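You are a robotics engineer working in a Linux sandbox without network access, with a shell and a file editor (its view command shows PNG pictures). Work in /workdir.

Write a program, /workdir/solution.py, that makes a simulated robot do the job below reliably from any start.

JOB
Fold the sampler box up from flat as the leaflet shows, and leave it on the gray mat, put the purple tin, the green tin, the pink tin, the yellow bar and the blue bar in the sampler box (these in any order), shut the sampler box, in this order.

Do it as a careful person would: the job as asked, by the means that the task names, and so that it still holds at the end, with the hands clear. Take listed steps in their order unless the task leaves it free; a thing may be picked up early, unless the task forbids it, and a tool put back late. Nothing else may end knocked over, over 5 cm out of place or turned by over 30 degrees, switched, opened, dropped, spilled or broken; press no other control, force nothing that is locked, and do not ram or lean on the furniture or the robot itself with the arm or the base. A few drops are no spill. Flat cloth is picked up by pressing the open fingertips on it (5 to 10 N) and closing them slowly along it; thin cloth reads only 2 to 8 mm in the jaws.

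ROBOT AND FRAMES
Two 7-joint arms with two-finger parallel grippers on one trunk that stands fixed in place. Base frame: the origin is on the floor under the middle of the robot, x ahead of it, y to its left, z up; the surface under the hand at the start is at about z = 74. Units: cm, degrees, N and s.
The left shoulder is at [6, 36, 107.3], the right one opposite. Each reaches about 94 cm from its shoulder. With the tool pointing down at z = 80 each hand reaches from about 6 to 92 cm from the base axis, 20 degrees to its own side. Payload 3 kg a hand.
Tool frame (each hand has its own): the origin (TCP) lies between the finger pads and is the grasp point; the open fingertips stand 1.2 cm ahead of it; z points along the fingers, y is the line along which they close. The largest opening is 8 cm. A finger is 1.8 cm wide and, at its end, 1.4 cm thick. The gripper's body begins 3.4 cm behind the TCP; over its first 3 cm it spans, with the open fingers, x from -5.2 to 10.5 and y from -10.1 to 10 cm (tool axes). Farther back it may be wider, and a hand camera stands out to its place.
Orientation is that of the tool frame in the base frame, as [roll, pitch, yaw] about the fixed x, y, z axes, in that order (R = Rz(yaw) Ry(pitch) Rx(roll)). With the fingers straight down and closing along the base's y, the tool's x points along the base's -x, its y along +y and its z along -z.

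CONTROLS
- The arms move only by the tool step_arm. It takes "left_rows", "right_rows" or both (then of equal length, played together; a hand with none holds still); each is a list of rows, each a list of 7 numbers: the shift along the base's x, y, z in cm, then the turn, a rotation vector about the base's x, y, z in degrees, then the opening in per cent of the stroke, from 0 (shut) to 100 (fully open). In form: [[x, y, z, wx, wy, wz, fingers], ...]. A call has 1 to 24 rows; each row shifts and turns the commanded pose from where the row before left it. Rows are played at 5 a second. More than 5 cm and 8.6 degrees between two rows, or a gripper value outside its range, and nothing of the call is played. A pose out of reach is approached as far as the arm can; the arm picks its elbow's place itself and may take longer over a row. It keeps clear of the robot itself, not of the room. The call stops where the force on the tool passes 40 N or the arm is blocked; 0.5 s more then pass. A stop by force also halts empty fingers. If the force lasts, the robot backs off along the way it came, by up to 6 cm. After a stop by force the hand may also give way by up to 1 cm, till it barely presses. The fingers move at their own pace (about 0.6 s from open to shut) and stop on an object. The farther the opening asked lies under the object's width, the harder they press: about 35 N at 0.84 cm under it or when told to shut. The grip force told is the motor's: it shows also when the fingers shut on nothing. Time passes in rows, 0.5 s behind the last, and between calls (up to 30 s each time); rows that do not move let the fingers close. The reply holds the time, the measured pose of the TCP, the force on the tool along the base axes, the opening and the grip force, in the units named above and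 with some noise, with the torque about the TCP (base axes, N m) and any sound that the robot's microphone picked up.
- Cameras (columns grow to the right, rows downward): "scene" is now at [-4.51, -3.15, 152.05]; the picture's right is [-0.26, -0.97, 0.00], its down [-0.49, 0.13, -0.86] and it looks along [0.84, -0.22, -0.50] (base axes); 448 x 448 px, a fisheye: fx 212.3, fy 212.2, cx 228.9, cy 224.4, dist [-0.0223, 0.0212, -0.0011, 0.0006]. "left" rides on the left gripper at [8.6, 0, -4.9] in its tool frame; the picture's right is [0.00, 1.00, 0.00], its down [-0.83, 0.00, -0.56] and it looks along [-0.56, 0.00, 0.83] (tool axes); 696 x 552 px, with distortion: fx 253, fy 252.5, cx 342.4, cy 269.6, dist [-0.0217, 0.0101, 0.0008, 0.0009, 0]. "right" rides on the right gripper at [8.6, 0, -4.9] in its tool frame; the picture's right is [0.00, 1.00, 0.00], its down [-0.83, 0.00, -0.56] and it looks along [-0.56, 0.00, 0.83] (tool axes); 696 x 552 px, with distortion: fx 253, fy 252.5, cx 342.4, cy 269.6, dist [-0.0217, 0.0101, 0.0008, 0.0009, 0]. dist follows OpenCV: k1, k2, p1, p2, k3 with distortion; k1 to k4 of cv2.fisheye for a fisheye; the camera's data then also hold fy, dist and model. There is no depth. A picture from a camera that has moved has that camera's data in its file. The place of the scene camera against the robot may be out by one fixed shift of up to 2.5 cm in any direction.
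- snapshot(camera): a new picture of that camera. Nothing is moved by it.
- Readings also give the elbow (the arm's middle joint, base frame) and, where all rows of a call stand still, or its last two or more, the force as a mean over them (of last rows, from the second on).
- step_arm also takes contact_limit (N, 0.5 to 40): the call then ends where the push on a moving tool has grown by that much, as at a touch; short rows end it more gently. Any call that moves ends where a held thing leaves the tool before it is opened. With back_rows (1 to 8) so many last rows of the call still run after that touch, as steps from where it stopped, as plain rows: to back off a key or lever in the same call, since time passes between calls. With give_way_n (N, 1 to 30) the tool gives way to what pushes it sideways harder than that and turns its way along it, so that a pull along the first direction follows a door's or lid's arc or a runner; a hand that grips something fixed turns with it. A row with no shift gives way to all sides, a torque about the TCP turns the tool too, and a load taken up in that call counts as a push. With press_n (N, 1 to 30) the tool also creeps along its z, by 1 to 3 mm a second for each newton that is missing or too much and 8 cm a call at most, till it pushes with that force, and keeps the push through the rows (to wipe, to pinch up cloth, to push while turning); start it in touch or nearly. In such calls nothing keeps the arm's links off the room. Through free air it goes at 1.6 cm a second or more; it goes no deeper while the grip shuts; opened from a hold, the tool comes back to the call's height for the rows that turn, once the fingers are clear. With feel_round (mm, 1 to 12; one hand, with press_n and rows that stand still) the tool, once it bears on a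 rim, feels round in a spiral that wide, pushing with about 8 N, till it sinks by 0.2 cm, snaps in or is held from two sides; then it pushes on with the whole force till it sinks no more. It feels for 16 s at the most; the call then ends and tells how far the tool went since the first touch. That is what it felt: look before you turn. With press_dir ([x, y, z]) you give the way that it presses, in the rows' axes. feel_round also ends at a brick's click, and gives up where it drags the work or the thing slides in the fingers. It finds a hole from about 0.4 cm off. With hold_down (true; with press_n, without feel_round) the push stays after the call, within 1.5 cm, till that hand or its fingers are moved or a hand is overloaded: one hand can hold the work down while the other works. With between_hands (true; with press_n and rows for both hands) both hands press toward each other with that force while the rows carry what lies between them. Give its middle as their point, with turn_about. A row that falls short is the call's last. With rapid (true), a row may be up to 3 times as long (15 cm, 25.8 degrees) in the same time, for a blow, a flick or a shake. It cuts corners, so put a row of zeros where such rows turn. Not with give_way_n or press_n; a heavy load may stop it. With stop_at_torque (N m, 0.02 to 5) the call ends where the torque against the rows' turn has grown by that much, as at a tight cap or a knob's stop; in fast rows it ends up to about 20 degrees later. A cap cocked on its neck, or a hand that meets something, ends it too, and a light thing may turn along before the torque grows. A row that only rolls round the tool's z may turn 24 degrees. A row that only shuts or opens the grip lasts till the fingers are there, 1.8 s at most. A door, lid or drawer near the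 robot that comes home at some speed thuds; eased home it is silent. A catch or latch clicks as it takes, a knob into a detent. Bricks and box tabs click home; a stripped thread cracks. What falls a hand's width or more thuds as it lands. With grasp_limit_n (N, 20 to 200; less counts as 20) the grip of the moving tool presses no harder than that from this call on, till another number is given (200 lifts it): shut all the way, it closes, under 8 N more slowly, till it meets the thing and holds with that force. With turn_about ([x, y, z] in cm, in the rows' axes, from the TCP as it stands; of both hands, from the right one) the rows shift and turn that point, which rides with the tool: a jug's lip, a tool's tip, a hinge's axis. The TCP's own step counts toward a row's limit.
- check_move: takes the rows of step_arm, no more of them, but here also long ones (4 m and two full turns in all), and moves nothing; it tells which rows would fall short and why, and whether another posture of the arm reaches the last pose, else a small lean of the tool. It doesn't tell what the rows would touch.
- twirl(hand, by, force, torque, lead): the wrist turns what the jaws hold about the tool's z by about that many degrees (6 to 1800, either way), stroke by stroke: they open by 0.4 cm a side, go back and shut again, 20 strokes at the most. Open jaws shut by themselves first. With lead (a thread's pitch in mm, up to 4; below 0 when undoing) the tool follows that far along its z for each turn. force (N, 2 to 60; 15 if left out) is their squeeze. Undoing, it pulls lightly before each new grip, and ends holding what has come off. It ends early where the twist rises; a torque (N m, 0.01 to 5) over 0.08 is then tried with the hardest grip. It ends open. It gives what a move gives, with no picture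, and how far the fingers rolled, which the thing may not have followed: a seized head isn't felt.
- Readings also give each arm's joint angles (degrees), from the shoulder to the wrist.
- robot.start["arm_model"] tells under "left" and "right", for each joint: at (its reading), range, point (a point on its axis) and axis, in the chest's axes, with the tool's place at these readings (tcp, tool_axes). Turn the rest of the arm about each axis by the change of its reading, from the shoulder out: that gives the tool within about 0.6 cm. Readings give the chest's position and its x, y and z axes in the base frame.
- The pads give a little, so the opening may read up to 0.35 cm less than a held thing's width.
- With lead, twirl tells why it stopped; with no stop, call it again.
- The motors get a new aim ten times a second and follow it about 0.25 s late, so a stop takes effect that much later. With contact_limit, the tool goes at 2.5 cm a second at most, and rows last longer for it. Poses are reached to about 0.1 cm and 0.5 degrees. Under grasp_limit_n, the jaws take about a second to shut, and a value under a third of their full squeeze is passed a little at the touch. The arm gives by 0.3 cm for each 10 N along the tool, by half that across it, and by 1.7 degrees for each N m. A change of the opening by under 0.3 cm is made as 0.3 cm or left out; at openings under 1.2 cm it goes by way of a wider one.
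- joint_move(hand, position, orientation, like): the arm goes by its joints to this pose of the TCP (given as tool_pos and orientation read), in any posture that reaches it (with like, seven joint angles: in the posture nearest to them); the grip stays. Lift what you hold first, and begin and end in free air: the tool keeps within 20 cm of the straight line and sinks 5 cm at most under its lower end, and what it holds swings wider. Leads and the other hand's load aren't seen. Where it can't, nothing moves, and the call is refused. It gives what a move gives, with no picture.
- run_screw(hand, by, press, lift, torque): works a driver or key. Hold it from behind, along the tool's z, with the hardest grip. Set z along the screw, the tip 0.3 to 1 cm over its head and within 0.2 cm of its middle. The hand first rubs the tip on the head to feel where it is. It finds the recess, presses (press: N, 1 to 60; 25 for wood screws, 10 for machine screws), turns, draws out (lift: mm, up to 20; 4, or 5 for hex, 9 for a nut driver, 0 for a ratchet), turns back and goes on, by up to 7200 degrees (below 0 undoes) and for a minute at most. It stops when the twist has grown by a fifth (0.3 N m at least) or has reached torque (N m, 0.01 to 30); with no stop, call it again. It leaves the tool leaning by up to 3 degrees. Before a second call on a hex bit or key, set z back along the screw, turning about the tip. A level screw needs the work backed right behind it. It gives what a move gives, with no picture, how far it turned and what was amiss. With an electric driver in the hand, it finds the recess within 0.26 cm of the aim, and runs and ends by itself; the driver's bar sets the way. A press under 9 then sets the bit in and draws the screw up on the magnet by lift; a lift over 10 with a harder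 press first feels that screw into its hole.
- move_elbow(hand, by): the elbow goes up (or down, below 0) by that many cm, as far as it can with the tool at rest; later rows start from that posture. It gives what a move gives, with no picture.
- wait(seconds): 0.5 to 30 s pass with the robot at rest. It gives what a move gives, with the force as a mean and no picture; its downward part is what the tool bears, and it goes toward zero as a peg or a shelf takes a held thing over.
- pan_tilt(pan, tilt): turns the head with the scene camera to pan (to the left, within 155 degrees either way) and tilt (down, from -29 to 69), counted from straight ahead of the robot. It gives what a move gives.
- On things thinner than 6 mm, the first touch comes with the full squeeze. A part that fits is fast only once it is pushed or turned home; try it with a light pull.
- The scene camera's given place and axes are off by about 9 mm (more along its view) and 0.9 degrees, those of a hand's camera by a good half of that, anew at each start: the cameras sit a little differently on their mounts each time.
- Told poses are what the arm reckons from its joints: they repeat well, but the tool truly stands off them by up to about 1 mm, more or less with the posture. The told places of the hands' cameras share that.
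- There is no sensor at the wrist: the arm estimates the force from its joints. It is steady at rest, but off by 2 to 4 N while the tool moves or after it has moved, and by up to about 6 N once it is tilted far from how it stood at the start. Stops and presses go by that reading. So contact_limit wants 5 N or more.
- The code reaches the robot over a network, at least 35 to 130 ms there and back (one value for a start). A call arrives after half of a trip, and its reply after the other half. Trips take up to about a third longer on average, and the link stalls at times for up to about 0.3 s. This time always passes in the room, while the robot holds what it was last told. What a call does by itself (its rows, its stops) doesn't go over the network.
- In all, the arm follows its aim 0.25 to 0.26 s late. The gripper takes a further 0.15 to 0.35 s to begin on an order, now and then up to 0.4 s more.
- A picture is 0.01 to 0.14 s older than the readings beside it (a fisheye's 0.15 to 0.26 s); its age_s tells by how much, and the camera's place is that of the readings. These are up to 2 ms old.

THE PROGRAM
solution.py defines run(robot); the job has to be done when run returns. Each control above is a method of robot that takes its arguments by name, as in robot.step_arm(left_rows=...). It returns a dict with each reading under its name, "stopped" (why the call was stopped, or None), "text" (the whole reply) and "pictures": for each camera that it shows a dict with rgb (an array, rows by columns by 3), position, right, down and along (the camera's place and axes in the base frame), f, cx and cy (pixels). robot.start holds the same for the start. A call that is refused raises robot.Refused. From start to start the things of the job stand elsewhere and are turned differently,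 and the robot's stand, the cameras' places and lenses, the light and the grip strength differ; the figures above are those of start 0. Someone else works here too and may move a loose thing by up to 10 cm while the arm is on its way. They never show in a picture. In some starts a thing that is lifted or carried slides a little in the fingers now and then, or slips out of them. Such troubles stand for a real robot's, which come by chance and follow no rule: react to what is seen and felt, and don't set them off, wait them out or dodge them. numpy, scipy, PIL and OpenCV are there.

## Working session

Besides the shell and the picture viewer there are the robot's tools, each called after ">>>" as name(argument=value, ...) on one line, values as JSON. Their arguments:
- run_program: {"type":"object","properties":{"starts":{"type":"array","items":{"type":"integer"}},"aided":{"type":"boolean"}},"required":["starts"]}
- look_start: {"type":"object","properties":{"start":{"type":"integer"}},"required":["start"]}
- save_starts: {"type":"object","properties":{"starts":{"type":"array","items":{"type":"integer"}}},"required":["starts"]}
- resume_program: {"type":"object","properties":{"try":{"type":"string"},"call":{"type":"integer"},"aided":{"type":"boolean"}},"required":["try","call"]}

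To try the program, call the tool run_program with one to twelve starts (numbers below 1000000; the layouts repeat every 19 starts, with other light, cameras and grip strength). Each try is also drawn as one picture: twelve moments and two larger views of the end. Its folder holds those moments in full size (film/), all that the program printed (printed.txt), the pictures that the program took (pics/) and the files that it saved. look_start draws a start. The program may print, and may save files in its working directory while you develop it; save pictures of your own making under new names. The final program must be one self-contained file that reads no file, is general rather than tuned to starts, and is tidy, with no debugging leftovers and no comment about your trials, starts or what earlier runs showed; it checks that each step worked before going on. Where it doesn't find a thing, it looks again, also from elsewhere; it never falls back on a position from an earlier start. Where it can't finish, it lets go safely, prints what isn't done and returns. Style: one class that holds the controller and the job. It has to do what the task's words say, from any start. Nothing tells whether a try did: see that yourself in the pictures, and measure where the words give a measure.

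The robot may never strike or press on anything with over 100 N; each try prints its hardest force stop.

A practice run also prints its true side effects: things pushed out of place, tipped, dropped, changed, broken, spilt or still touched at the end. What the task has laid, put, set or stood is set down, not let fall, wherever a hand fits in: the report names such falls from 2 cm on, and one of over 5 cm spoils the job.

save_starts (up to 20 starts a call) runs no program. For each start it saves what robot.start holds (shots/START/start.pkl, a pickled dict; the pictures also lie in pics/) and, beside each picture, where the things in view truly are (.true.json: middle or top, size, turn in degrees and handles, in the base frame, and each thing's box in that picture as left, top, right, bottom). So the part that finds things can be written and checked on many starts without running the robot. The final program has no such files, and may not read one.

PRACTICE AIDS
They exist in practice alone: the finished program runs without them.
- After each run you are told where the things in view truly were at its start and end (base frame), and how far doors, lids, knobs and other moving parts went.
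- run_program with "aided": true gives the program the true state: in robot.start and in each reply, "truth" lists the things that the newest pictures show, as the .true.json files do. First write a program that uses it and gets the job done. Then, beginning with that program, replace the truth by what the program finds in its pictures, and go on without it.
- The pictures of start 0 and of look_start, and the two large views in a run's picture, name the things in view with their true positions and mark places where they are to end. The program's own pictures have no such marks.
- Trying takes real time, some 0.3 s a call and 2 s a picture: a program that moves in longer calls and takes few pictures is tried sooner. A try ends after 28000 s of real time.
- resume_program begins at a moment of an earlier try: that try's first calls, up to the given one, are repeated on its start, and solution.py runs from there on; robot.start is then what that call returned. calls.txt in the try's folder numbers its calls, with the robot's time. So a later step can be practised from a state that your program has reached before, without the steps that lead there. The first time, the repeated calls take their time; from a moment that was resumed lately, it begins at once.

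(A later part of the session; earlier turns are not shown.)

```bash
cd /workdir && ls && wc -l src/*.py && cat build.py && cat solution.py && cat aided.py && cat tr.sh
```

```text
__pycache__
aided.py
build.py
colours.py
data.py
dev.py
dims.py
ed.py
job.py
kin.py
lib.py
mock.py
packer.py
pics
runs
shots
solution.py
src
src_053
stages.py
stages_045.py
start0
summ.py
summ2.py
t_agree.py
t_find.py
t_items.py
t_mask.py
t_scan.py
tr.sh
track.py
vis.py
viz.py
   50 src/a_head.py
  131 src/b_motion.py
  296 src/c_vision.py
  259 src/d_steps.py
  119 src/e_items.py
   91 src/f_job.py
   86 src/model.py
 1032 total
"""Joins the parts in src/ into one module."""
import sys
parts=['a_head','model','b_motion','c_vision','d_steps','e_items','f_job']
import os
text=''.join(open(f'/workdir/src/{p}.py').read() for p in parts if os.path.exists(f'/workdir/src/{p}.py'))
open(sys.argv[1] if len(sys.argv)>1 else '/workdir/packer.py','w').write(text.rstrip()+'\n')
import sys
sys.path.insert(0,'/workdir')
from aided import *
def run(robot):
    s=Dev(robot); s.tries=2
    try: s.do_job()
    except SystemExit: print('aborted')
"""Dev subclass: logging against the truth (never used for control), data recording."""
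import pickle, inspect, numpy as np, builtins
from packer import *
import packer
from dev import clear
TN={'back wall':'back','left back ear':'far back ear','left side':'far side','lid':'lid','left lid wing':'far wing','right back ear':'near back ear','front wall':'front','wall top':'top','left front ear':'far front ear','inner wall':'inner','right lid wing':'near wing','right side':'near side','right front ear':'near front ear','lid flap':'flap'}
AB={'back':'BW','far back ear':'fBE','far side':'fS','lid':'LID','far wing':'fW','near back ear':'nBE','front':'FW','top':'WT','far front ear':'fFE','inner':'IW','near wing':'nW','near side':'nS','near front ear':'nFE','flap':'FL'}
def true_box(T,seen):
    b=T['sampler box']; c=np.array(b['centre'][:2]); yaw=wrap(b['yaw'],180); num=0; den=1/.29**2
    for n,Y in(('back wall',7.56),('front wall',-7.56),('lid',12.81),('lid flap',27.06),('wall top',-12.81),('inner wall',-13.38)):
        t=T.get('sampler box '+n)
        if t and 'sampler box '+n in seen and 'pivot' in t and abs(t['pivot'][2]-74.2)<.15 and abs(np.hypot(*(t['pivot'][:2]-c))-abs(Y))<.25:
            d=(np.array(t['pivot'][:2])-c)*np.sign(Y); a=wrap(np.degrees(np.arctan2(d[1],d[0]))-90-yaw); w=1/np.degrees(.04/abs(Y))**2
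            if abs(a)<1: num+=w*a; den+=w
    return c,yaw+num/den
def log(*a):
    with open('trace.txt','a') as f: builtins.print(*a,file=f)
def both(*a): builtins.print(*a); log('>>',*a)
packer.print=both
class Spy:
    """Passes calls on and shows the replies to the logger."""
    def __init__(s,robot,owner): s.r=robot; s.o=owner; s.start=robot.start; s.Refused=robot.Refused; s.n=0
    def __getattr__(s,k):
        def call(**a):
            r=getattr(s.r,k)(**a); s.n+=1; s.o.upd(r); return r
        return call
class Dev(BoxPacker):
    def __init__(s,robot):
        s.T={}; s.seen=[]; s.nlook=0; s.last={}; s.q6=99; s.ag=[]
        super().__init__(Spy(robot,s)); s.upd(robot.start)
    def upd(s,r):
        if r.get('truth'): s.seen=[t['name'] for t in r['truth']]
        for t in r.get('truth',[]):
            o=s.T.get(t['name'])
            if o and 'centre' in t and (t['name']=='sampler box' or ' tin' in t['name'] or ' bar' in t['name']):
                d=np.subtract(t['centre'],o['centre'])
                if np.linalg.norm(d)>1.5 and t['name']!=(s.load or {}).get('name') and 'slide_box' not in [f.function for f in inspect.stack(0)]: log('  MOVED',t['name'],d.round(1),'tilt',t.get('tilt'),'t=%.0f'%s.now['clock'])
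            s.T[t['name']]=t
    def angles(s): return {TN[n[12:]]:t['now'] for n,t in s.T.items() if n[12:] in TN}
    def play(s,rows,options):
        S={h:list(s.pose(h))+[s.now[h+'_finger_gap']] for h in HANDS}; m=99
        for i in range(len(next(iter(rows.values())))):
            for h in HANDS:
                if h+'_rows' in rows:
                    r=rows[h+'_rows'][i]; S[h]=[S[h][0]+r[:3],turn(r[3:6])@S[h][1],r[6]*.08]
            if i%2 and np.linalg.norm(S['left'][0]-S['right'][0])<26: m=min(m,clear(*S['left'],*S['right']))
        if m<1.0: log('  !! hand clearance %.1f'%m)
        super().play(rows,options)
        s.q6=min(s.q6,*(abs(s.now[h+'_joint angles'][5]) for h in HANDS))
        if s.now['stopped']: log('  STOP t=%.0f #%d'%(s.now['clock'],s.robot.n),s.now['stopped'][:150]); s.note('  at stop')
        for l in s.now['text'].split('\n'):
            if 'hear' in l: log('  SOUND t=%.0f'%s.now['clock'],l)
            elif 'short' in l or 'reach' in l or 'robot' in l: log('  NOTE',l[:260])
    def note(s,tag=''):
        f=lambda h:h[0].upper()+' '+' '.join(f'{v:.1f}' for v in s.tips(h))+' F '+' '.join(f'{v:.0f}' for v in s.axes.T@np.array(s.now[h+'_contact_force']))+' g%.1f'%s.now[h+'_finger_gap']
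        o=''
        if 'sampler box' in s.T:
            b=s.T['sampler box']; d=s.local(np.array(b['centre'])); A=s.angles()
            a=' '.join(f'{AB[n]}={v:.0f}' for n,v in A.items() if abs(v-s.last.get(n,0))>.9); s.last.update({n:v for n,v in A.items() if abs(v-s.last.get(n,0))>.9})
            o=f"box {d[0]:.1f} {d[1]:.1f} y{wrap(b['yaw']-s.state['yaw']):.0f}{' t%d'%b['tilt'] if b['tilt'] else ''} {a}"
        log(f"{tag} t={s.now['clock']:.0f} #{s.robot.n} q6={s.q6:.0f}|",' | '.join(f(h) for h in HANDS),'|',o); s.q6=99
    def view(s,hand):
        v=super().view(hand); s.nlook+=1
        tag='/'.join(f.function for f in inspect.stack(0)[1:6][::-1] if f.function[0]!='<' and f.function not in('attempt','work','do_job','run','look'))
        pic={k:x for k,x in v.items() if k not in('tone','hands','hand')}; pic['rgb']=cv2.imencode('.jpg',pic['rgb'][:,:,::-1],[1,97])[1]
        pickle.dump(dict(tag=f'{s.step}/{tag}',pics={hand:pic},now={k:x for k,x in s.now.items() if k not in('pictures','truth')},T=dict(s.T),seen=list(s.seen),state=dict(s.state),mat=s.mat,white=s.white,load=s.load,n=s.robot.n,jpg=True),open(f"look_{s.nlook:03d}.pkl",'wb'))
        return v
    def agrees(s,views,state):
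        c=np.concatenate([e['clear'][e['before_mat']] for e in (s.match(v,state,.25) for v in views)]); s.ag.append('%d:%.2f'%(len(c),c.mean() if len(c) else 1))
        return super().agrees(views,state)
    def err(s,tag):
        o=''
        if 'sampler box' in s.T:
            c,yaw=true_box(s.T,s.seen); A=s.angles()
            o='err %.2f %.2f %.1f '%(s.state['x']-c[0],s.state['y']-c[1],s.state['yaw']-yaw)+' '.join(f'{AB[n]} {A[n]:.0f}:{s.state[n]:.0f}' for n in A if abs(A[n]-s.state[n])>7)
        log(f'  {tag} L{s.nlook}',' '.join(s.ag),'at %.1f %.1f %.1f'%tuple(s.state[k] for k in POSE),o); s.ag=[]
    def look(s,*a,**k):
        try: super().look(*a,**k)
        finally: s.err('look')
    def review(s,options=({},)):
        try: super().review(options)
        finally: s.err('review '+' '.join(f'{AB[n]}={s.state[n]:.0f}' for n in options[0]))
    def calibrate(s):
        r=super().calibrate(); s.err('calibrate %s mat %s'%(r,s.mat)); return r
    def spot(s,views,name,height,play):
        r=super().spot(views,name,height,play)
        if name in (s.step or '') or 'check' in (s.step or ''):
            t=s.T.get(name)
            log(f'  spot L{s.nlook} {name} x{len(views)}',r and 'misfit %.2f at %s'%(r['misfit'],s.local(r['place']).round(1)),r and t and 'err %s tilt %s'%((r['place']-t['centre']+[0,0,.9]).round(2),t['tilt']))
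        return r
    def attempt(s,step,action,done,*a):
        log('==',step,'t=%.0f #%d'%(s.now['clock'],s.robot.n)); n=[0]
        def act():
            n[0]+=1
            if n[0]>1: both('again:',step,'t=%.0f #%d'%(s.now['clock'],s.robot.n))
            if n[0]>s.tries and 'pack' not in step: raise SystemExit
            action()
        super().attempt(step,act,done,*a); s.note('done')
    def lift_elbows(s):
        a=[s.now[h+'_elbow'] for h in HANDS]; n=s.robot.n; super().lift_elbows()
        if s.robot.n>n: log('  elbows',np.round(a),'->',np.round([s.now[h+'_elbow'] for h in HANDS]).ravel(),s.now['stopped'],s.now['text'][:150].replace('\n',' '))
    def grip(s,*a):
        r=super().grip(*a); log('  grip',np.round(r,1)); return r
    tries=9
#!/bin/bash
# short digest of a run's trace
for r in "$@"; do echo "-- $r"; grep -v "^floor\|^one\|^end\|^pinch\|^==\|^done\|  spot\|  grip\|^two\|^up \|^on \|^pads\|^shut \|^seat\|^creased\|^astride\|^in \|^29\|^back\|MOVED sampler box \[.*tilt 1" runs/$r/trace.txt | awk '/^  look|^  calib/{bad=0; for(i=1;i<=NF;i++){ if($i~/^[0-9]+:[01]\./){split($i,a,":"); if(a[2]<0.72)bad=1} if($i=="err"&&($(i+1)^2>.12||$(i+2)^2>.12||$(i+3)^2>1))bad=1 } if(!bad)next} /^  review/{for(i=2;i<=NF&&$i~/=/;i++)s=s" "$i; next} {print substr($0,1,175)} END{print s}'; done
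```

```bash
cd /workdir && cat src/a_head.py src/model.py src/b_motion.py
```

```text
"""Folds the sampler box up from flat, packs the tins and bars into it and shuts it.

The box's frame has its origin under the middle of the base, on the mat. Y points to the lid, X to the side that
is turned toward the robot. Lengths are in cm, angles in degrees.
"""
import re
from itertools import combinations_with_replacement, product

import cv2
import numpy as np
from scipy import ndimage
from scipy.optimize import least_squares
from scipy.spatial.transform import Rotation

HANDS = ('left', 'right')
UP = np.array([0.0, 0.0, 1.0])
TO_LID = np.array([0.0, 1.0, 0.0])

# The hand: fingertips ahead of the TCP, a finger's thickness, the middle of each wrist's range of turn.
TIP, FINGER = 1.2, 1.4
CAMERA_OUT, STIFFNESS = 8.6, 24.0
SHOULDER = {'left': (6, 36), 'right': (6, -36)}
WRIST_MIDDLE = {'left': 5.0, 'right': 75.0}

# The mat: its height and half its depth and width.
MAT_Z, MAT_HALF = 74.04, np.array([19.5, 44.5])

# The blank: hinges from the middle of the base, and widths of the panels.
CARD, HINGE_Z = 0.25, 0.125
SIDE_X, EAR_Y, WALL_Y, WING_X = 9.13, 7.27, 7.56, 8.72
WALL, WALL_TOP, INNER, LID, FLAP = 5.25, 0.57, 5.4, 14.25, 4.4
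RIM_Z = HINGE_Z + WALL


def sin(degrees):
    return np.sin(np.radians(degrees))


def cos(degrees):
    return np.cos(np.radians(degrees))


def wrap(degrees, about=0.0):
    return (degrees - about + 180.0) % 360.0 - 180.0 + about


def turn(axis, degrees=1.0):
    return Rotation.from_rotvec(np.radians(degrees) * np.asarray(axis, float)).as_matrix()


def blank_panels():
    """For each panel: the one it hangs on, a point of its hinge, the way from there out, and its outline when flat."""
    def mirrored(half):
        return half + [(-x, y) for x, y in half[::-1]]

    top, inner = -WALL_Y - WALL, -WALL_Y - WALL - WALL_TOP
    tab, foot = inner - INNER, inner - INNER + 0.22
    lid, flap = WALL_Y + WALL, WALL_Y + WALL + LID
    panels = {
        'base': (None, (0, 0), (0, 1), mirrored([(SIDE_X, -WALL_Y), (SIDE_X, WALL_Y)])),
        'front': ('base', (0, -WALL_Y), (0, -1), mirrored([(9.22, -WALL_Y), (9.22, top)])),
        'top': ('front', (0, top), (0, -1), mirrored([(8.86, top), (8.86, inner)])),
        'inner': ('top', (0, inner), (0, -1), mirrored([(8.86, inner), (8.59, foot), (6.7, foot), (6.55, tab),
                                                         (3.25, tab), (3.1, foot)])),
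        'back': ('base', (0, WALL_Y), (0, 1), mirrored([(9.22, WALL_Y), (9.22, lid)])),
        'lid': ('back', (0, lid), (0, 1), mirrored([(WING_X, lid), (WING_X, flap)])),
        'flap': ('lid', (0, flap), (0, 1), mirrored([(8.21, flap), (7.04, flap + FLAP)]))}
    for side, name in ((1, 'near'), (-1, 'far')):
        rim = SIDE_X + WALL
        panels[name + ' side'] = ('base', (SIDE_X * side, 0), (side, 0),
                                  [(x * side, y) for x, y in ((SIDE_X, -EAR_Y), (rim, -EAR_Y), (rim, EAR_Y), (SIDE_X, EAR_Y))])
        wing = [(0, 0.65), (0.8, 0.8), (1.8, 1.45), (3.08, 2.9), (4.43, 5.45), (4.43, 11.95), (0, 13.65)]
        panels[name + ' wing'] = ('lid', (WING_X * side, 0), (side, 0), [((WING_X + u) * side, lid + s) for u, s in wing])
        ear = [(9.4, EAR_Y), (rim - 0.17, EAR_Y), (rim - 0.17, 11.35), (13.12, 13.23), (9.4, 13.23)]
        for end, place in ((1, ' back ear'), (-1, ' front ear')):
            panels[name + place] = (name + ' side', (0, EAR_Y * end), (0, end), [(x * side, y * end) for x, y in ear])
    return panels


def outline_marks():
    """Points along the panels' outlines when flat, each with its panel and its ways along the edge and outward."""
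    marks = []
    for index, (*_, outline) in enumerate(PANELS.values()):
        corners = np.array(outline, np.float32)
        sense = np.sign(cv2.contourArea(corners, oriented=True))
        for start, end in zip(corners, np.roll(corners, -1, 0)):
            length = np.linalg.norm(end - start)
            x, y = (end - start) / length
            marks += [(index, (*(start + s * np.array([x, y])), 0), (x, y, 0), (sense * y, -sense * x, 0))
                      for s in np.arange(0.4, length - 0.3, 0.5)]
    return [np.array(column) for column in zip(*marks)]


def panel_chart():
    """The flat blank drawn at 20 pixels a cm around the pixel (700, 700), each panel in its number; -1 is beside it."""
    chart = np.full((1400, 1400), -1, np.int16)
    for index, (*_, outline) in enumerate(PANELS.values()):
        cv2.fillPoly(chart, [np.int32(np.round(np.array(outline) * 20 + 700))], index)
    return chart


PANELS = blank_panels()
HINGES = list(PANELS)[1:]
MARK_PANEL, MARK_PLACE, MARK_ALONG, MARK_OUT = outline_marks()
CHART = panel_chart()

# Angles at which the front wall, its top and its inner wall, and the back wall, the lid and its flap may come to rest.
ROLL = (0, 0, 0), (15, 0, 15), (35, 15, 20), (50, 55, 50), (90, 90, 90)
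LID_POSES = *product((32, 55, 78), (0, 20, 40), (62,)), (85, 65, 62), (88, 91, 89)

# The tins and bars: the width in the jaws, and points of the coloured part, from the middle of the underside.
WIDTH, BAR_LENGTH = {'bar': 3.6, 'tin': 4.2}, 5.2
SHAPE = {'bar': np.array([(x, y, 0.9 + 0.73 * z) + 0.17 * axis * np.sign((x, y, z)) for axis in np.eye(3)
                          for x, y, z in product(np.linspace(-2.43, 2.43, 4), (-1.63, 0, 1.63), (-1, 1))]),
         'tin': np.array([(r * cos(a), r * sin(a), z) for a in range(0, 360, 10) for r, z in ((2.13, 0.9), (2.13, 1.65), (2, 1.8))])}
WAYS = np.array([(cos(a), sin(a)) for a in range(0, 360, 12)]).T

# Their colours: the hue, how far it may be off, and the least saturation.
COLOUR = {'yellow bar': (53, 13, 0.3), 'blue bar': (206, 26, 0.2), 'purple tin': (268, 28, 0.15),
          'green tin': (125, 35, 0.15), 'pink tin': (335, 28, 0.15)}

# Where each goes in the box, in the order of packing, and how the hand faces there so that its fingers have room.
SLOTS = {'green tin': (3.3, 4.2, -90), 'pink tin': (-3.3, 4.2, -90), 'yellow bar': (5.3, -1.7, 0),
         'blue bar': (-5.3, -1.7, 0), 'purple tin': (0, -1.2, 0)}

# Points along the faces of the folded box's walls.
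WALLS = np.array([point for part in np.linspace(-1, 1, 37) for face in (0, 1) for point in (
    (9 * part, -6.85 - 0.85 * face, 0), (9 * part, 7 + 0.4 * face, 0), (9 + 0.3 * face, 7.4 * part, 0), (-9 - 0.3 * face, 7.4 * part, 0))])

# The table's top in cells of half a cm.
CELL = 0.5
TABLE = np.stack(np.meshgrid(np.arange(15, 105, CELL), np.arange(-80, 70, CELL), [MAT_Z], indexing='ij'), -1)[:, :, 0]

# What is fitted to the pictures besides the hinges' angles: the box's pose and how each camera sits on its mount.
POSE = {'x': 1.0, 'y': 1.0, 'yaw': 2.0}
MOUNTS = {hand: [f'{hand} {kind} {axis}' for kind in ('shift', 'tilt') for axis in 'xyz'] for hand in HANDS}
class BoxPacker:
    def __init__(self, robot):
        self.robot = robot
        self.now = robot.start
        self.jaw = {hand: self.now[hand + '_finger_gap'] for hand in HANDS}
        self.aim = {}
        self.step = self.load = self.lost = None
        self.mat = None
        self.white, self.locked = {}, ()
        self.state = {'x': 0.0, 'y': 0.0, 'yaw': 180.0, **dict.fromkeys(HINGES + MOUNTS['left'] + MOUNTS['right'], 0.0)}

    @property
    def origin(self):
        return np.array([self.state['x'], self.state['y'], MAT_Z])

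    @property
    def axes(self):
        return turn(UP, self.state['yaw'])

    # ------------------------------------------------------------------ motion

    def pose(self, hand):
        return (np.array(self.now[hand + '_tool_pos'], float),
                Rotation.from_euler('xyz', self.now[hand + '_orientation'], degrees=True).as_matrix())

    def local(self, place):
        """A place of the base frame in the box's frame."""
        return (place - self.origin) @ self.axes

    def tips(self, hand):
        place, turned = self.pose(hand)
        return self.local(place + TIP * turned[:, 2])

    def at(self, point, facing, lean=0.0, edge=None, **more):
        """A stop of a path, with the fingertips at a point of the box's frame.

        The camera's side of the hand faces `facing`, and the hand leans toward the lid by `lean`. With `edge`, a
        direction, the point is where the outer edge of the fingertip on that side goes.
        """
        turned = turn([-lean, 0, 0]) @ turn(UP, facing) @ np.diag([1.0, -1.0, -1.0])
        place = np.asarray(point, float) - TIP * turned[:, 2]
        if edge is not None:
            place -= turned[:, 1] * np.sign(turned[:, 1] @ edge) * (FINGER + more.get('gap', 0.0) / 2)
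        return dict(place=self.origin + self.axes @ place, turned=self.axes @ turned, **more)

    def by(self, x, y, z, **more):
        """A stop that lies a shift along the box's axes from the one before."""
        return dict(by=self.axes @ [x, y, z], **more)

    def poses(self, hand, path):
        """The poses and openings, one for each row, that lead through the stops of a path."""
        def split(matrix):
            yaw = wrap(np.degrees(np.arctan2(-matrix[0, 1], matrix[1, 1])), WRIST_MIDDLE[hand])
            return yaw, turn(UP, -yaw) @ matrix

        poses = [(*self.aim[hand], self.jaw[hand])]
        for stop in path:
            place, turned, gap = poses[-1]
            shift, new_gap = stop.get('place', place) + stop.get('by', 0.0) - place, stop.get('gap', gap)
            (yaw, lean), (new_yaw, new_lean) = split(turned), split(stop.get('turned', turned))
            tilt = Rotation.from_matrix(new_lean @ lean.T).as_rotvec(degrees=True)
            count = int(np.ceil(max(np.linalg.norm(shift) / stop.get('step', 4.0), stop.get('rows', 1),
                                    np.hypot(new_yaw - yaw, np.linalg.norm(tilt)) / 8.0) - 1e-6))
            poses += [(place + shift * part, turn(UP, yaw + (new_yaw - yaw) * part) @ turn(tilt, part) @ lean,
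                       gap + (new_gap - gap) * part if stop.get('ramp') else new_gap)
                      for part in np.arange(1, count + 1) / count]
        return poses[1:]

    def row(self, hand, place, turned, gap):
        shift, twist = place - self.aim[hand][0], Rotation.from_matrix(turned @ self.aim[hand][1].T).as_rotvec(degrees=True)
        part = 1 / max(1.0, np.linalg.norm(shift) / 4.9, np.linalg.norm(twist) / 8.5)
        self.aim[hand], self.jaw[hand] = (self.aim[hand][0] + shift * part, turn(twist, part) @ self.aim[hand][1]), gap
        return [*map(float, shift * part), *map(float, twist * part), float(np.clip(gap / 8 * 100, 0, 100))]

    def play(self, rows, options):
        self.now = self.robot.step_arm(**rows, **options)

    def try_move(self, left=None, right=None, onward=False, **options):
        """Moves one hand or both along their paths and tells whether they got through.

        A path starts from the measured pose, or with `onward` from the last aim of a hand that is pushed off it.
        Card that slides off a finger counts as a lost load and ends a call; the path then goes on.
        """
        paths = {hand: path for hand, path in zip(HANDS, (left, right)) if path}
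        self.aim.update({hand: self.pose(hand) for hand in paths if not onward or hand not in self.aim})
        plans = {hand: self.poses(hand, path) for hand, path in paths.items()}
        count, done = max(map(len, plans.values())), 0
        while done < count:
            part = range(done, min(done + 24, count))
            self.play({hand + '_rows': [self.row(hand, *plan[min(i, len(plan) - 1)]) for i in part]
                       for hand, plan in plans.items()}, options)
            stop = self.now['stopped'] or ''
            if stop or 'out of reach' in self.now['text']:
                self.aim = {hand: self.pose(hand) for hand in plans}
                if 'left the tool' not in stop or self.load:
                    return False
                done += max(int(re.search(r'row (\d+)', stop).group(1)) - 1, 0)
            else:
                done = part.stop
        return True

    def move(self, left=None, right=None, **options):
        if not self.try_move(left, right, **options):
            raise RuntimeError(self.now['stopped'] or 'a pose is out of reach')

    def go(self, hand, path, **options):
        self.move(**{hand: path}, **options)

    def wait(self, seconds):
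        self.now = self.robot.wait(seconds=seconds)

    def press(self, hand, force):
        """Bears down on what is just under the hand; the push stays until the hand is moved."""
        for _ in range(5):
            missing = force - self.now[hand + '_contact_force'][2]
            if missing < 3:
                return
            self.go(hand, [dict(by=-UP * missing / STIFFNESS, step=0.3)], onward=True)
        raise RuntimeError('there is nothing to bear on')

    def rise(self, height, *hands):
        """Lifts the hands straight up till their fingertips are at least that high."""
        self.move(**{hand: [dict(by=UP * max(height - self.tips(hand)[2], 0), step=2.5)] for hand in hands or HANDS})

    def lift_elbows(self):
        """Rows let an elbow drift outward, where the wall is; this brings it back over its arm."""
        for hand, outward in zip(HANDS, (1, -1)):
            arm, elbow = (np.subtract(self.now[hand + part][:2], SHOULDER[hand]) for part in ('_tool_pos', '_elbow'))
            if outward * (arm[0] * elbow[1] - arm[1] * elbow[0]) > 8 * np.linalg.norm(arm):
                self.now = self.robot.move_elbow(hand=hand, by=20)
```

```bash
cd /workdir && cat src/c_vision.py
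```

```text
    # ------------------------------------------------------------------ seeing

    def view(self, hand):
        """A new picture, with how warm and how light it is: card is warm and the mat is not, whatever the shade."""
        view = dict(self.robot.snapshot(camera=hand)['pictures'][hand], hand=hand)
        view['hands'] = {each: (*self.pose(each), self.now[each + '_finger_gap']) for each in HANDS}
        rgb = cv2.GaussianBlur(view['rgb'].astype(np.float32), (0, 0), 0.8)
        total = rgb.sum(2) + 15
        view['tone'] = np.dstack([(rgb[..., 0] - rgb[..., 2]) / total, np.log(total)])
        return view

    def camera(self, view, state=None):
        """The place and axes of a view's camera, corrected for how it sits on its mount."""
        mount = np.array([(state or self.state)[name] for name in MOUNTS[view['hand']]])
        axes = np.column_stack([view['right'], view['down'], view['along']])
        return view['position'] + axes @ mount[:3], axes @ turn(mount[3:])

    def project(self, view, points, state=None):
        """Pixels of points of the base frame; those outside the field of view go far off the picture."""
        eye, axes = self.camera(view, state)
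        local = (points - eye) @ axes
        x, y = np.moveaxis(local[..., :2] / np.maximum(local[..., 2:], 1e-3), -1, 0)
        k1, k2, p1, p2, k3 = view['dist']
        r2 = np.minimum(x * x + y * y, 5.0)
        scale = 1 + r2 * (k1 + r2 * (k2 + r2 * k3))
        x, y = x * scale + 2 * p1 * x * y + p2 * (r2 + 2 * x * x), y * scale + 2 * p2 * x * y + p1 * (r2 + 2 * y * y)
        pixels = np.stack([view['cx'] + view['f'] * x, view['cy'] + view['fy'] * y], -1)
        return np.where((r2 < 5.0)[..., None], pixels, -1e3)

    def shown(self, view, points):
        """Which points are in the picture and not behind a hand."""
        pixels, eye = self.project(view, points), self.camera(view)[0]
        free = ((pixels > 4) & (pixels < np.array(view['rgb'].shape[1::-1]) - 5)).all(-1)
        for hand, (place, turned, gap) in view['hands'].items():
            boxes = [((-2.9, -11, -11), (2.9, 11, -2.9))]
            for side in (1, -1):
                boxes += [((-1.3, side * (gap / 2 - 0.3), -3.4), (1.3, side * (gap / 2 + 1.8), 1.6)),
                          ((-1.4, side * (gap / 2 - 0.3), -3.4), (1.4, side * (gap / 2 + 3.2), -0.4))]
            if hand == 'left' and self.load:
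                boxes += [((-3, -gap / 2, -0.4), (3, gap / 2, 2.2))]
            if hand != view['hand']:
                boxes += [((-5.8, -2.8, -9), (11.3, 2.8, -4)), ((-5.5, -5.5, -35), (5.5, 5.5, -10))]
            start, rays = (eye - place) @ turned, (points - eye) @ turned + 1e-9
            for corner, opposite in boxes:
                one, other = (corner - start) / rays, (opposite - start) / rays
                free &= np.maximum(np.minimum(one, other).max(-1), 0) > np.minimum(np.maximum(one, other).min(-1), 1)
        return free

    def on_mat(self, points, margin=0.0):
        return (np.abs(points[..., :2] - self.mat) < MAT_HALF - margin).all(-1)

    @staticmethod
    def sample(image, pixels):
        return cv2.remap(image, pixels.astype(np.float32), None, cv2.INTER_LINEAR, borderMode=cv2.BORDER_REPLICATE)

    @staticmethod
    def frames(state):
        """For each panel, the turn and the shift that take it from the flat blank to its place in the base frame."""
        frames = {None: (turn(UP, state['yaw']), np.array([state['x'], state['y'], MAT_Z + HINGE_Z]))}
        for name, (parent, hinge, out, _) in PANELS.items():
            fold, hinge, (turned, shift) = turn([out[1], -out[0], 0], state.get(name, 0.0)), np.array([*hinge, 0]), frames[parent]
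            frames[name] = turned @ fold, shift + turned @ (hinge - fold @ hinge)
        return [np.array(column) for column in zip(*map(frames.get, PANELS))]

    @staticmethod
    def first_hit(frames, eye, points):
        """For the rays from the eye through the points: the panel that each meets (or -1), and how far along."""
        turned, shift = frames
        start = np.einsum('pij,pi->pj', turned, eye - shift)[:, None]
        rays = (points - eye) @ turned
        reach = -start[..., 2] / (rays[..., 2] + 1e-9)
        cell = np.clip((start + reach[..., None] * rays)[..., :2] * 20 + 700.5, 0, 1399).astype(int)
        reach[(CHART[cell[..., 1], cell[..., 0]] != np.arange(len(turned))[:, None]) | (reach < 0)] = np.inf
        return np.where(np.isfinite(reach.min(0)), reach.argmin(0), -1), reach.min(0)

    def edges(self, view, state):
        """The marks of the panels' outlines that should show as edges, and what lies behind them."""
        frames, eye = self.frames(state), self.camera(view, state)[0]
        turned, shift = frames[0][MARK_PANEL], frames[1][MARK_PANEL]
        place, along, out = (np.einsum('nij,nj->ni', turned, flat) for flat in (MARK_PLACE, MARK_ALONG, MARK_OUT))
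        place, normal = place + shift, turned[..., 2]
        distance = np.linalg.norm(place - eye, axis=1)
        across = np.cross(along, place - eye)
        across *= (np.sign((across * out).sum(1)) / np.linalg.norm(across, axis=1))[:, None]
        step = across * np.maximum(0.3, distance / 90)[:, None]
        (inside, _), (behind, depth) = (self.first_hit(frames, eye, place + way * step) for way in (-1, 1))
        depth = (depth - 1) * distance
        alike = (behind >= 0) & (np.abs((frames[0][behind, :, 2] * normal).sum(1)) > 0.85)
        keep = (inside == MARK_PANEL) & ~alike & (depth > -0.8) & self.shown(view, place)
        crease = depth < 0
        face = np.where(crease, np.sign(((eye - place) * normal).sum(1)), np.sign((across * normal).sum(1)))
        flat = MARK_PLACE + CARD / 2 * (face[:, None] * UP - crease[:, None] * MARK_OUT)
        ray = place + step - eye
        ground = eye + ray * ((MAT_Z - eye[2]) / np.minimum(ray[:, 2], -1e-6))[:, None]
        before_mat = (behind < 0) & (self.on_mat(ground, 0.8) if self.mat is not None else True)
        pixel = self.project(view, place, state)
        tangent, outward = (self.project(view, place + 0.05 * way, state) - pixel for way in (along, across))
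        way = tangent[:, ::-1] * [1, -1] / (np.linalg.norm(tangent, axis=1)[:, None] + 1e-9)
        zoom = (way * outward).sum(1) / 0.05
        edges = dict(panel=MARK_PANEL, flat=flat, way=way * np.sign(zoom)[:, None], zoom=np.abs(zoom), before_mat=before_mat)
        return {key: value[keep & (np.linalg.norm(tangent, axis=1) > 0.1)] for key, value in edges.items()}

    def edge_pixels(self, view, edges, state):
        turned, shift = self.frames(state)
        return self.project(view, np.einsum('nij,nj->ni', turned[edges['panel']], edges['flat']) + shift[edges['panel']], state)

    def match(self, view, state, reach):
        """Looks for each edge within `reach` of its place, and adds how far off (pixels) and how clear (0 to 1) it is."""
        edges = self.edges(view, state)
        if not len(edges['panel']):
            return dict(edges, pixel=np.zeros((0, 2)), off=np.zeros(0), clear=np.zeros(0))
        pixel, way, parts = self.edge_pixels(view, edges, state), edges['way'][:, None], np.linspace(-1, 1, 41)
        offsets = np.maximum(reach * edges['zoom'], 2.0)[:, None] * parts
        line = pixel[:, None] + offsets[..., None] * way
        warmer, lighter = np.moveaxis(self.sample(view['tone'], line - 2 * way) - self.sample(view['tone'], line + 2 * way), -1, 0)
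        strength = np.where(edges['before_mat'][:, None], np.maximum(warmer, 0) / 0.12, np.hypot(warmer / 0.1, lighter / 0.4))
        best = (np.tanh(strength) * (1 - 0.4 * parts ** 2)).argmax(1)[:, None]
        peak, middle = np.take_along_axis(strength, best, 1), np.take_along_axis(offsets, best, 1)
        weight = np.maximum(strength - 0.6 * peak, 0) * (np.abs(offsets - middle) < 3) + 1e-9
        return dict(edges, pixel=pixel, off=(weight * offsets).sum(1) / weight.sum(1), clear=np.clip(1.5 * peak[:, 0] - 0.3, 0, 1))

    def fit(self, views, state, play, reaches=(1.2, 0.8, 0.5, 0.3, 0.2, 0.2)):
        """Moves the outlines onto the pictures' edges; `play` names what may change, and by about how much."""
        names, prior = list(play), state
        stiff = 1 / np.array(list(play.values())) ** 2
        for reach in reaches:
            slopes, offs, noises, weights = [], [], [], []
            for view in views:
                edges = self.match(view, state, reach)
                moved = [self.edge_pixels(view, edges, {**state, name: state[name] + 0.01}) - edges['pixel'] for name in names]
                slopes.append((np.array(moved) * edges['way']).sum(2).T / 0.01)
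                offs.append(edges['off'])
                noises.append(0.6 + 0.03 * edges['zoom'] + 0.25 * (reach - 0.2) * edges['zoom'])
                weights.append(edges['clear'] * np.where(edges['before_mat'], 0.3, 0.06))
            slope, off, noise, weight = map(np.concatenate, (slopes, offs, noises, weights))
            strain, change = np.array([state[name] - prior[name] for name in names]), np.zeros(len(names))
            for _ in range(6):
                trust = weight / noise ** 2 / (1 + ((off - slope @ change) / (2 * noise)) ** 2) ** 2
                change = np.linalg.solve(slope.T * trust @ slope + np.diag(stiff), slope.T @ (trust * off) - stiff * strain)
            state = {**state, **{name: state[name] + step for name, step in zip(names, change)}}
        return state

    def score(self, views, state):
        """How well a state explains the pictures: edges that show count for it, missing ones against it."""
        found = [self.match(view, state, 0.25) for view in views]
        return sum(((edges['clear'] - 0.5) * np.where(edges['before_mat'], 1.0, 0.5)).sum() for edges in found)

    def agrees(self, views, state):
        """Whether most of the outline that should show against the mat does."""
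        clear = np.concatenate([edges['clear'][edges['before_mat']] for edges in (self.match(view, state, 0.25) for view in views)])
        return len(clear) < 20 or clear.mean() > 0.6

    def table_warmth(self, view):
        return self.sample(view['tone'][..., 0].copy(), self.project(view, TABLE)), self.shown(view, TABLE)

    def find_mat(self, views):
        """The mat is the rectangle at whose border the table's wood begins."""
        half, votes = np.int32(MAT_HALF / CELL), 0.0
        for warmth, shown in map(self.table_warmth, views):
            for axis in (0, 1):
                rise = np.clip(np.roll(warmth, -2, axis) - np.roll(warmth, 2, axis), -0.2, 0.2) * shown
                border = ndimage.convolve1d(rise, np.ones(2 * half[1 - axis] + 1), 1 - axis, mode='constant')
                votes += np.roll(border, -half[axis], axis) - np.roll(border, half[axis], axis)
        self.mat = TABLE.reshape(-1, 3)[ndimage.gaussian_filter(votes, 1).argmax(), :2]

    def silhouette(self, view, state):
        """The cells of the table that the box hides."""
        eye, cells = self.camera(view)[0], np.zeros(TABLE.shape[:2], np.float32)
        for turned, shift, (*_, outline) in zip(*self.frames(state), PANELS.values()):
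            rays = np.array(outline) @ turned[:, :2].T + shift - eye
            ground = eye + rays * (MAT_Z - eye[2]) / np.minimum(rays[:, 2:], -1)
            cv2.fillPoly(cells, [np.int32(np.round((ground - TABLE[0, 0])[:, 1::-1] / CELL * 8))], 1.0, shift=3)
        return cells

    def find_box(self, views):
        """Lays the box's silhouette over what has the colour of card on the mat."""
        cards, size = [], TABLE.shape[:2]
        for view in views:
            (warmth, shown), (red, _, blue) = self.table_warmth(view), self.white[view['hand']]
            cards.append(np.clip((warmth - (red - blue) / 3 - 0.075) / 0.04, -1, 1) * (shown & self.on_mat(TABLE, 0.5)))
        spectra, state = [np.fft.rfft2(card) for card in cards], self.state
        for turns in (range(-90, 91, 5), range(-6, 7, 2), range(-2, 3)):
            trials = []
            for twist in turns:
                trial = {**state, 'yaw': state['yaw'] + twist}
                overlap = np.fft.irfft2(sum(spectrum * np.fft.rfft2(self.silhouette(view, trial)).conj()
                                            for view, spectrum in zip(views, spectra)), size)
                x, y = ((np.unravel_index(overlap.argmax(), size) + np.divide(size, 2)) % size - np.divide(size, 2)) * CELL
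                trials.append((overlap.max(), {**trial, 'x': state['x'] + x, 'y': state['y'] + y}))
            state = max(trials, key=lambda trial: trial[0])[1]
        return state

    def mat_gray(self, view):
        """The mat's colour in a picture, which serves as that camera's white."""
        warmth, shown = self.table_warmth(view)
        known = shown & self.on_mat(TABLE, 1.5)
        low, high = np.percentile(warmth[known], (10, 40))
        gray = np.median(self.sample(view['rgb'], self.project(view, TABLE))[known & (warmth >= low) & (warmth <= high)], 0)
        return np.float32(gray / gray.mean())

    def patches(self, view, name, height):
        """The patches of an item's colour and about its size, each with a first guess of its pose. Glare may split one."""
        hsv = cv2.cvtColor(cv2.GaussianBlur(view['rgb'] / self.white[view['hand']], (0, 0), 1.0), cv2.COLOR_RGB2HSV)
        hue, spread, least = COLOUR[name]
        mask = np.uint8((np.abs(wrap(hsv[..., 0] - hue)) < spread) & (hsv[..., 1] > least + 2 / (hsv[..., 2] + 1)))
        mask = cv2.morphologyEx(cv2.morphologyEx(mask, cv2.MORPH_OPEN, np.ones((3, 3))), cv2.MORPH_CLOSE, np.ones((5, 5)))
        place, turned, gap = view['hands'][view['hand']]
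        for side in (1, -1):
            pad = np.array(list(product((-1.2, 1.2), (side * (gap / 2 - 0.05), side * (gap / 2 + 1.6)), (-1.5, 1.4))))
            cv2.fillConvexPoly(mask, cv2.convexHull(np.int32(self.project(view, place + pad @ turned.T))), 0)
        pieces = [piece for piece in cv2.findContours(mask, cv2.RETR_EXTERNAL, cv2.CHAIN_APPROX_SIMPLE)[0] if cv2.contourArea(piece) > 30]
        eye, axes = self.camera(view)
        lens = np.array([[view['f'], 0, view['cx']], [0, view['fy'], view['cy']], [0, 0, 1]])
        for pair in combinations_with_replacement(pieces, 2):
            hull = np.float32(cv2.convexHull(np.vstack(pair)))
            rays = np.insert(cv2.undistortPoints(hull, lens, np.array(view['dist']))[:, 0], 2, 1, axis=1) @ axes.T
            top = eye + rays * (height + 1.3 - eye[2]) / np.minimum(rays[:, 2:], -0.01)
            middle, (length, width), yaw = cv2.minAreaRect(np.float32(top[:, :2]))
            if length * width > 4 and max(length, width) < 9:
                yield dict(view=view, reach=(hull[:, 0] @ WAYS).max(0), zoom=np.sqrt(cv2.contourArea(hull) / (length * width)),
                           guess=np.array([*middle, height, yaw]))

    def fit_item(self, name, patches, play):
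        """The pose (underside and turn) at which an item's outline lies on the patches, and the mean misfit."""
        guess = patches[-1]['guess']

        def misfit(pose):
            outline = SHAPE[name[-3:]] @ turn(UP, pose[3]).T + pose[:3]
            offs = [((self.project(patch['view'], outline) @ WAYS).max(0) + pose[4] - patch['reach']) / patch['zoom'] for patch in patches]
            return np.concatenate([*offs, [0.1 * (pose[2] - guess[2]) / play, 0.1 * pose[4]]])

        fits = [least_squares(misfit, [*guess[:3], guess[3] + more, 0], loss='soft_l1', f_scale=0.1, max_nfev=20) for more in (0, 90)]
        best = min(fits, key=lambda each: each.cost)
        return dict(place=best.x[:3], yaw=best.x[3], misfit=np.abs(best.fun).mean(),
                    points=SHAPE[name[-3:]] @ turn(UP, best.x[3]).T + best.x[:3])

    def spot(self, views, name, height, play):
        """The best sighting of an item on the table that all the views agree on, or None. Its height is known within `play`."""
        found = [self.fit_item(name, patches, play) for patches in product(*(self.patches(view, name, height) for view in views))
                 if np.ptp([patch['guess'][:2] for patch in patches], axis=0).max() < 2.5 and self.in_field(patches[0]['guess'])]
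        return min(found, key=lambda each: each['misfit'], default=None)

    def in_field(self, place):
        """Whether a place is on the table between the lid's end of the mat and the left arm's reach."""
        x, y = place[:2] - self.mat
        return -24 < y < 66 and -23 < x < (19 if y < 21 else 34)

    def look(self, *hands, **expected):
        """Follows small moves of the box and its raised panels, from where the hands are."""
        views, state = [self.view(hand) for hand in hands or HANDS], {**self.state, **expected}
        state = self.fit(views, state, {**POSE, **{name: 6.0 for name in HINGES if state[name] > 5 and name not in self.locked}})
        if not self.agrees(views, state):
            raise RuntimeError('the box is not as it was')
        self.state = state

    def survey(self, middle):
        """Pictures of the whole table, from high above either side of its middle."""
        self.move(**{hand: [dict(place=np.array([54, middle + 35 * side, MAT_Z + 35]), gap=self.jaw[hand],
                                 turned=turn(UP, 90 * side) @ np.diag([1.0, -1.0, -1.0]))] for hand, side in zip(HANDS, (1, -1))})
        return [self.view(hand) for hand in HANDS]

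    def calibrate(self):
        """Finds the mat and the blank, and learns from the blank's outline how the cameras sit on their mounts."""
        views = self.survey(-5)
        self.find_mat(views)
        self.white = {view['hand']: self.mat_gray(view) for view in views}
        self.state.update(x=self.mat[0], y=self.mat[1], yaw=180.0, **dict.fromkeys(MOUNTS['left'] + MOUNTS['right'], 0.0))
        self.state = self.find_box(views)
        for left, right in ((((0, -7, 14), 90), ((3, 26, 10), 60)), (((3, -12, 14), 0), ((3, 17, 14), 0)),
                            (((0, -14, 20), -90), ((0, 22, 20), 90))):
            self.move(left=[self.at(*left)], right=[self.at(*right)])
            views += [self.view(hand) for hand in HANDS]
        play = {'x': 2.0, 'y': 2.0, 'yaw': 3.0, **dict.fromkeys(MOUNTS['left'] + MOUNTS['right'], 0.5)}
        self.state = self.fit(views, self.state, play, (2, 1.5, 1, 0.6, 0.4, 0.2, 0.2, 0.2))
        self.find_mat(views[:2])
        return all(self.agrees([view], self.state) for view in views)

    def review(self, options=({},)):
        """Looks at the box from both ends and takes the best of the options, which are sets of angles."""
        def best(views, state):
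            trials = [self.fit(views, {**state, **option}, {**POSE, **dict.fromkeys(option, 8.0)}) for option in options]
            return max(trials, key=lambda trial: self.score(views, trial))

        lid_up = max(option.get('back', self.state['back']) for option in options) > 10
        self.move(left=[self.at((0, -15, 17) if lid_up else (0, -12, 14), -90)],
                  right=[self.at((0, 33, 18) if lid_up else (0, 22, 14), 90)])
        self.lift_elbows()
        views = [self.view(hand) for hand in HANDS]
        state = best(views, self.state)
        if not all(self.agrees([view], state) for view in views):
            views = self.survey(self.mat[1])
            state = best(views, self.find_box(views))
            if not self.agrees(views, state):
                raise RuntimeError('the box is not to be found')
        self.state = state
```

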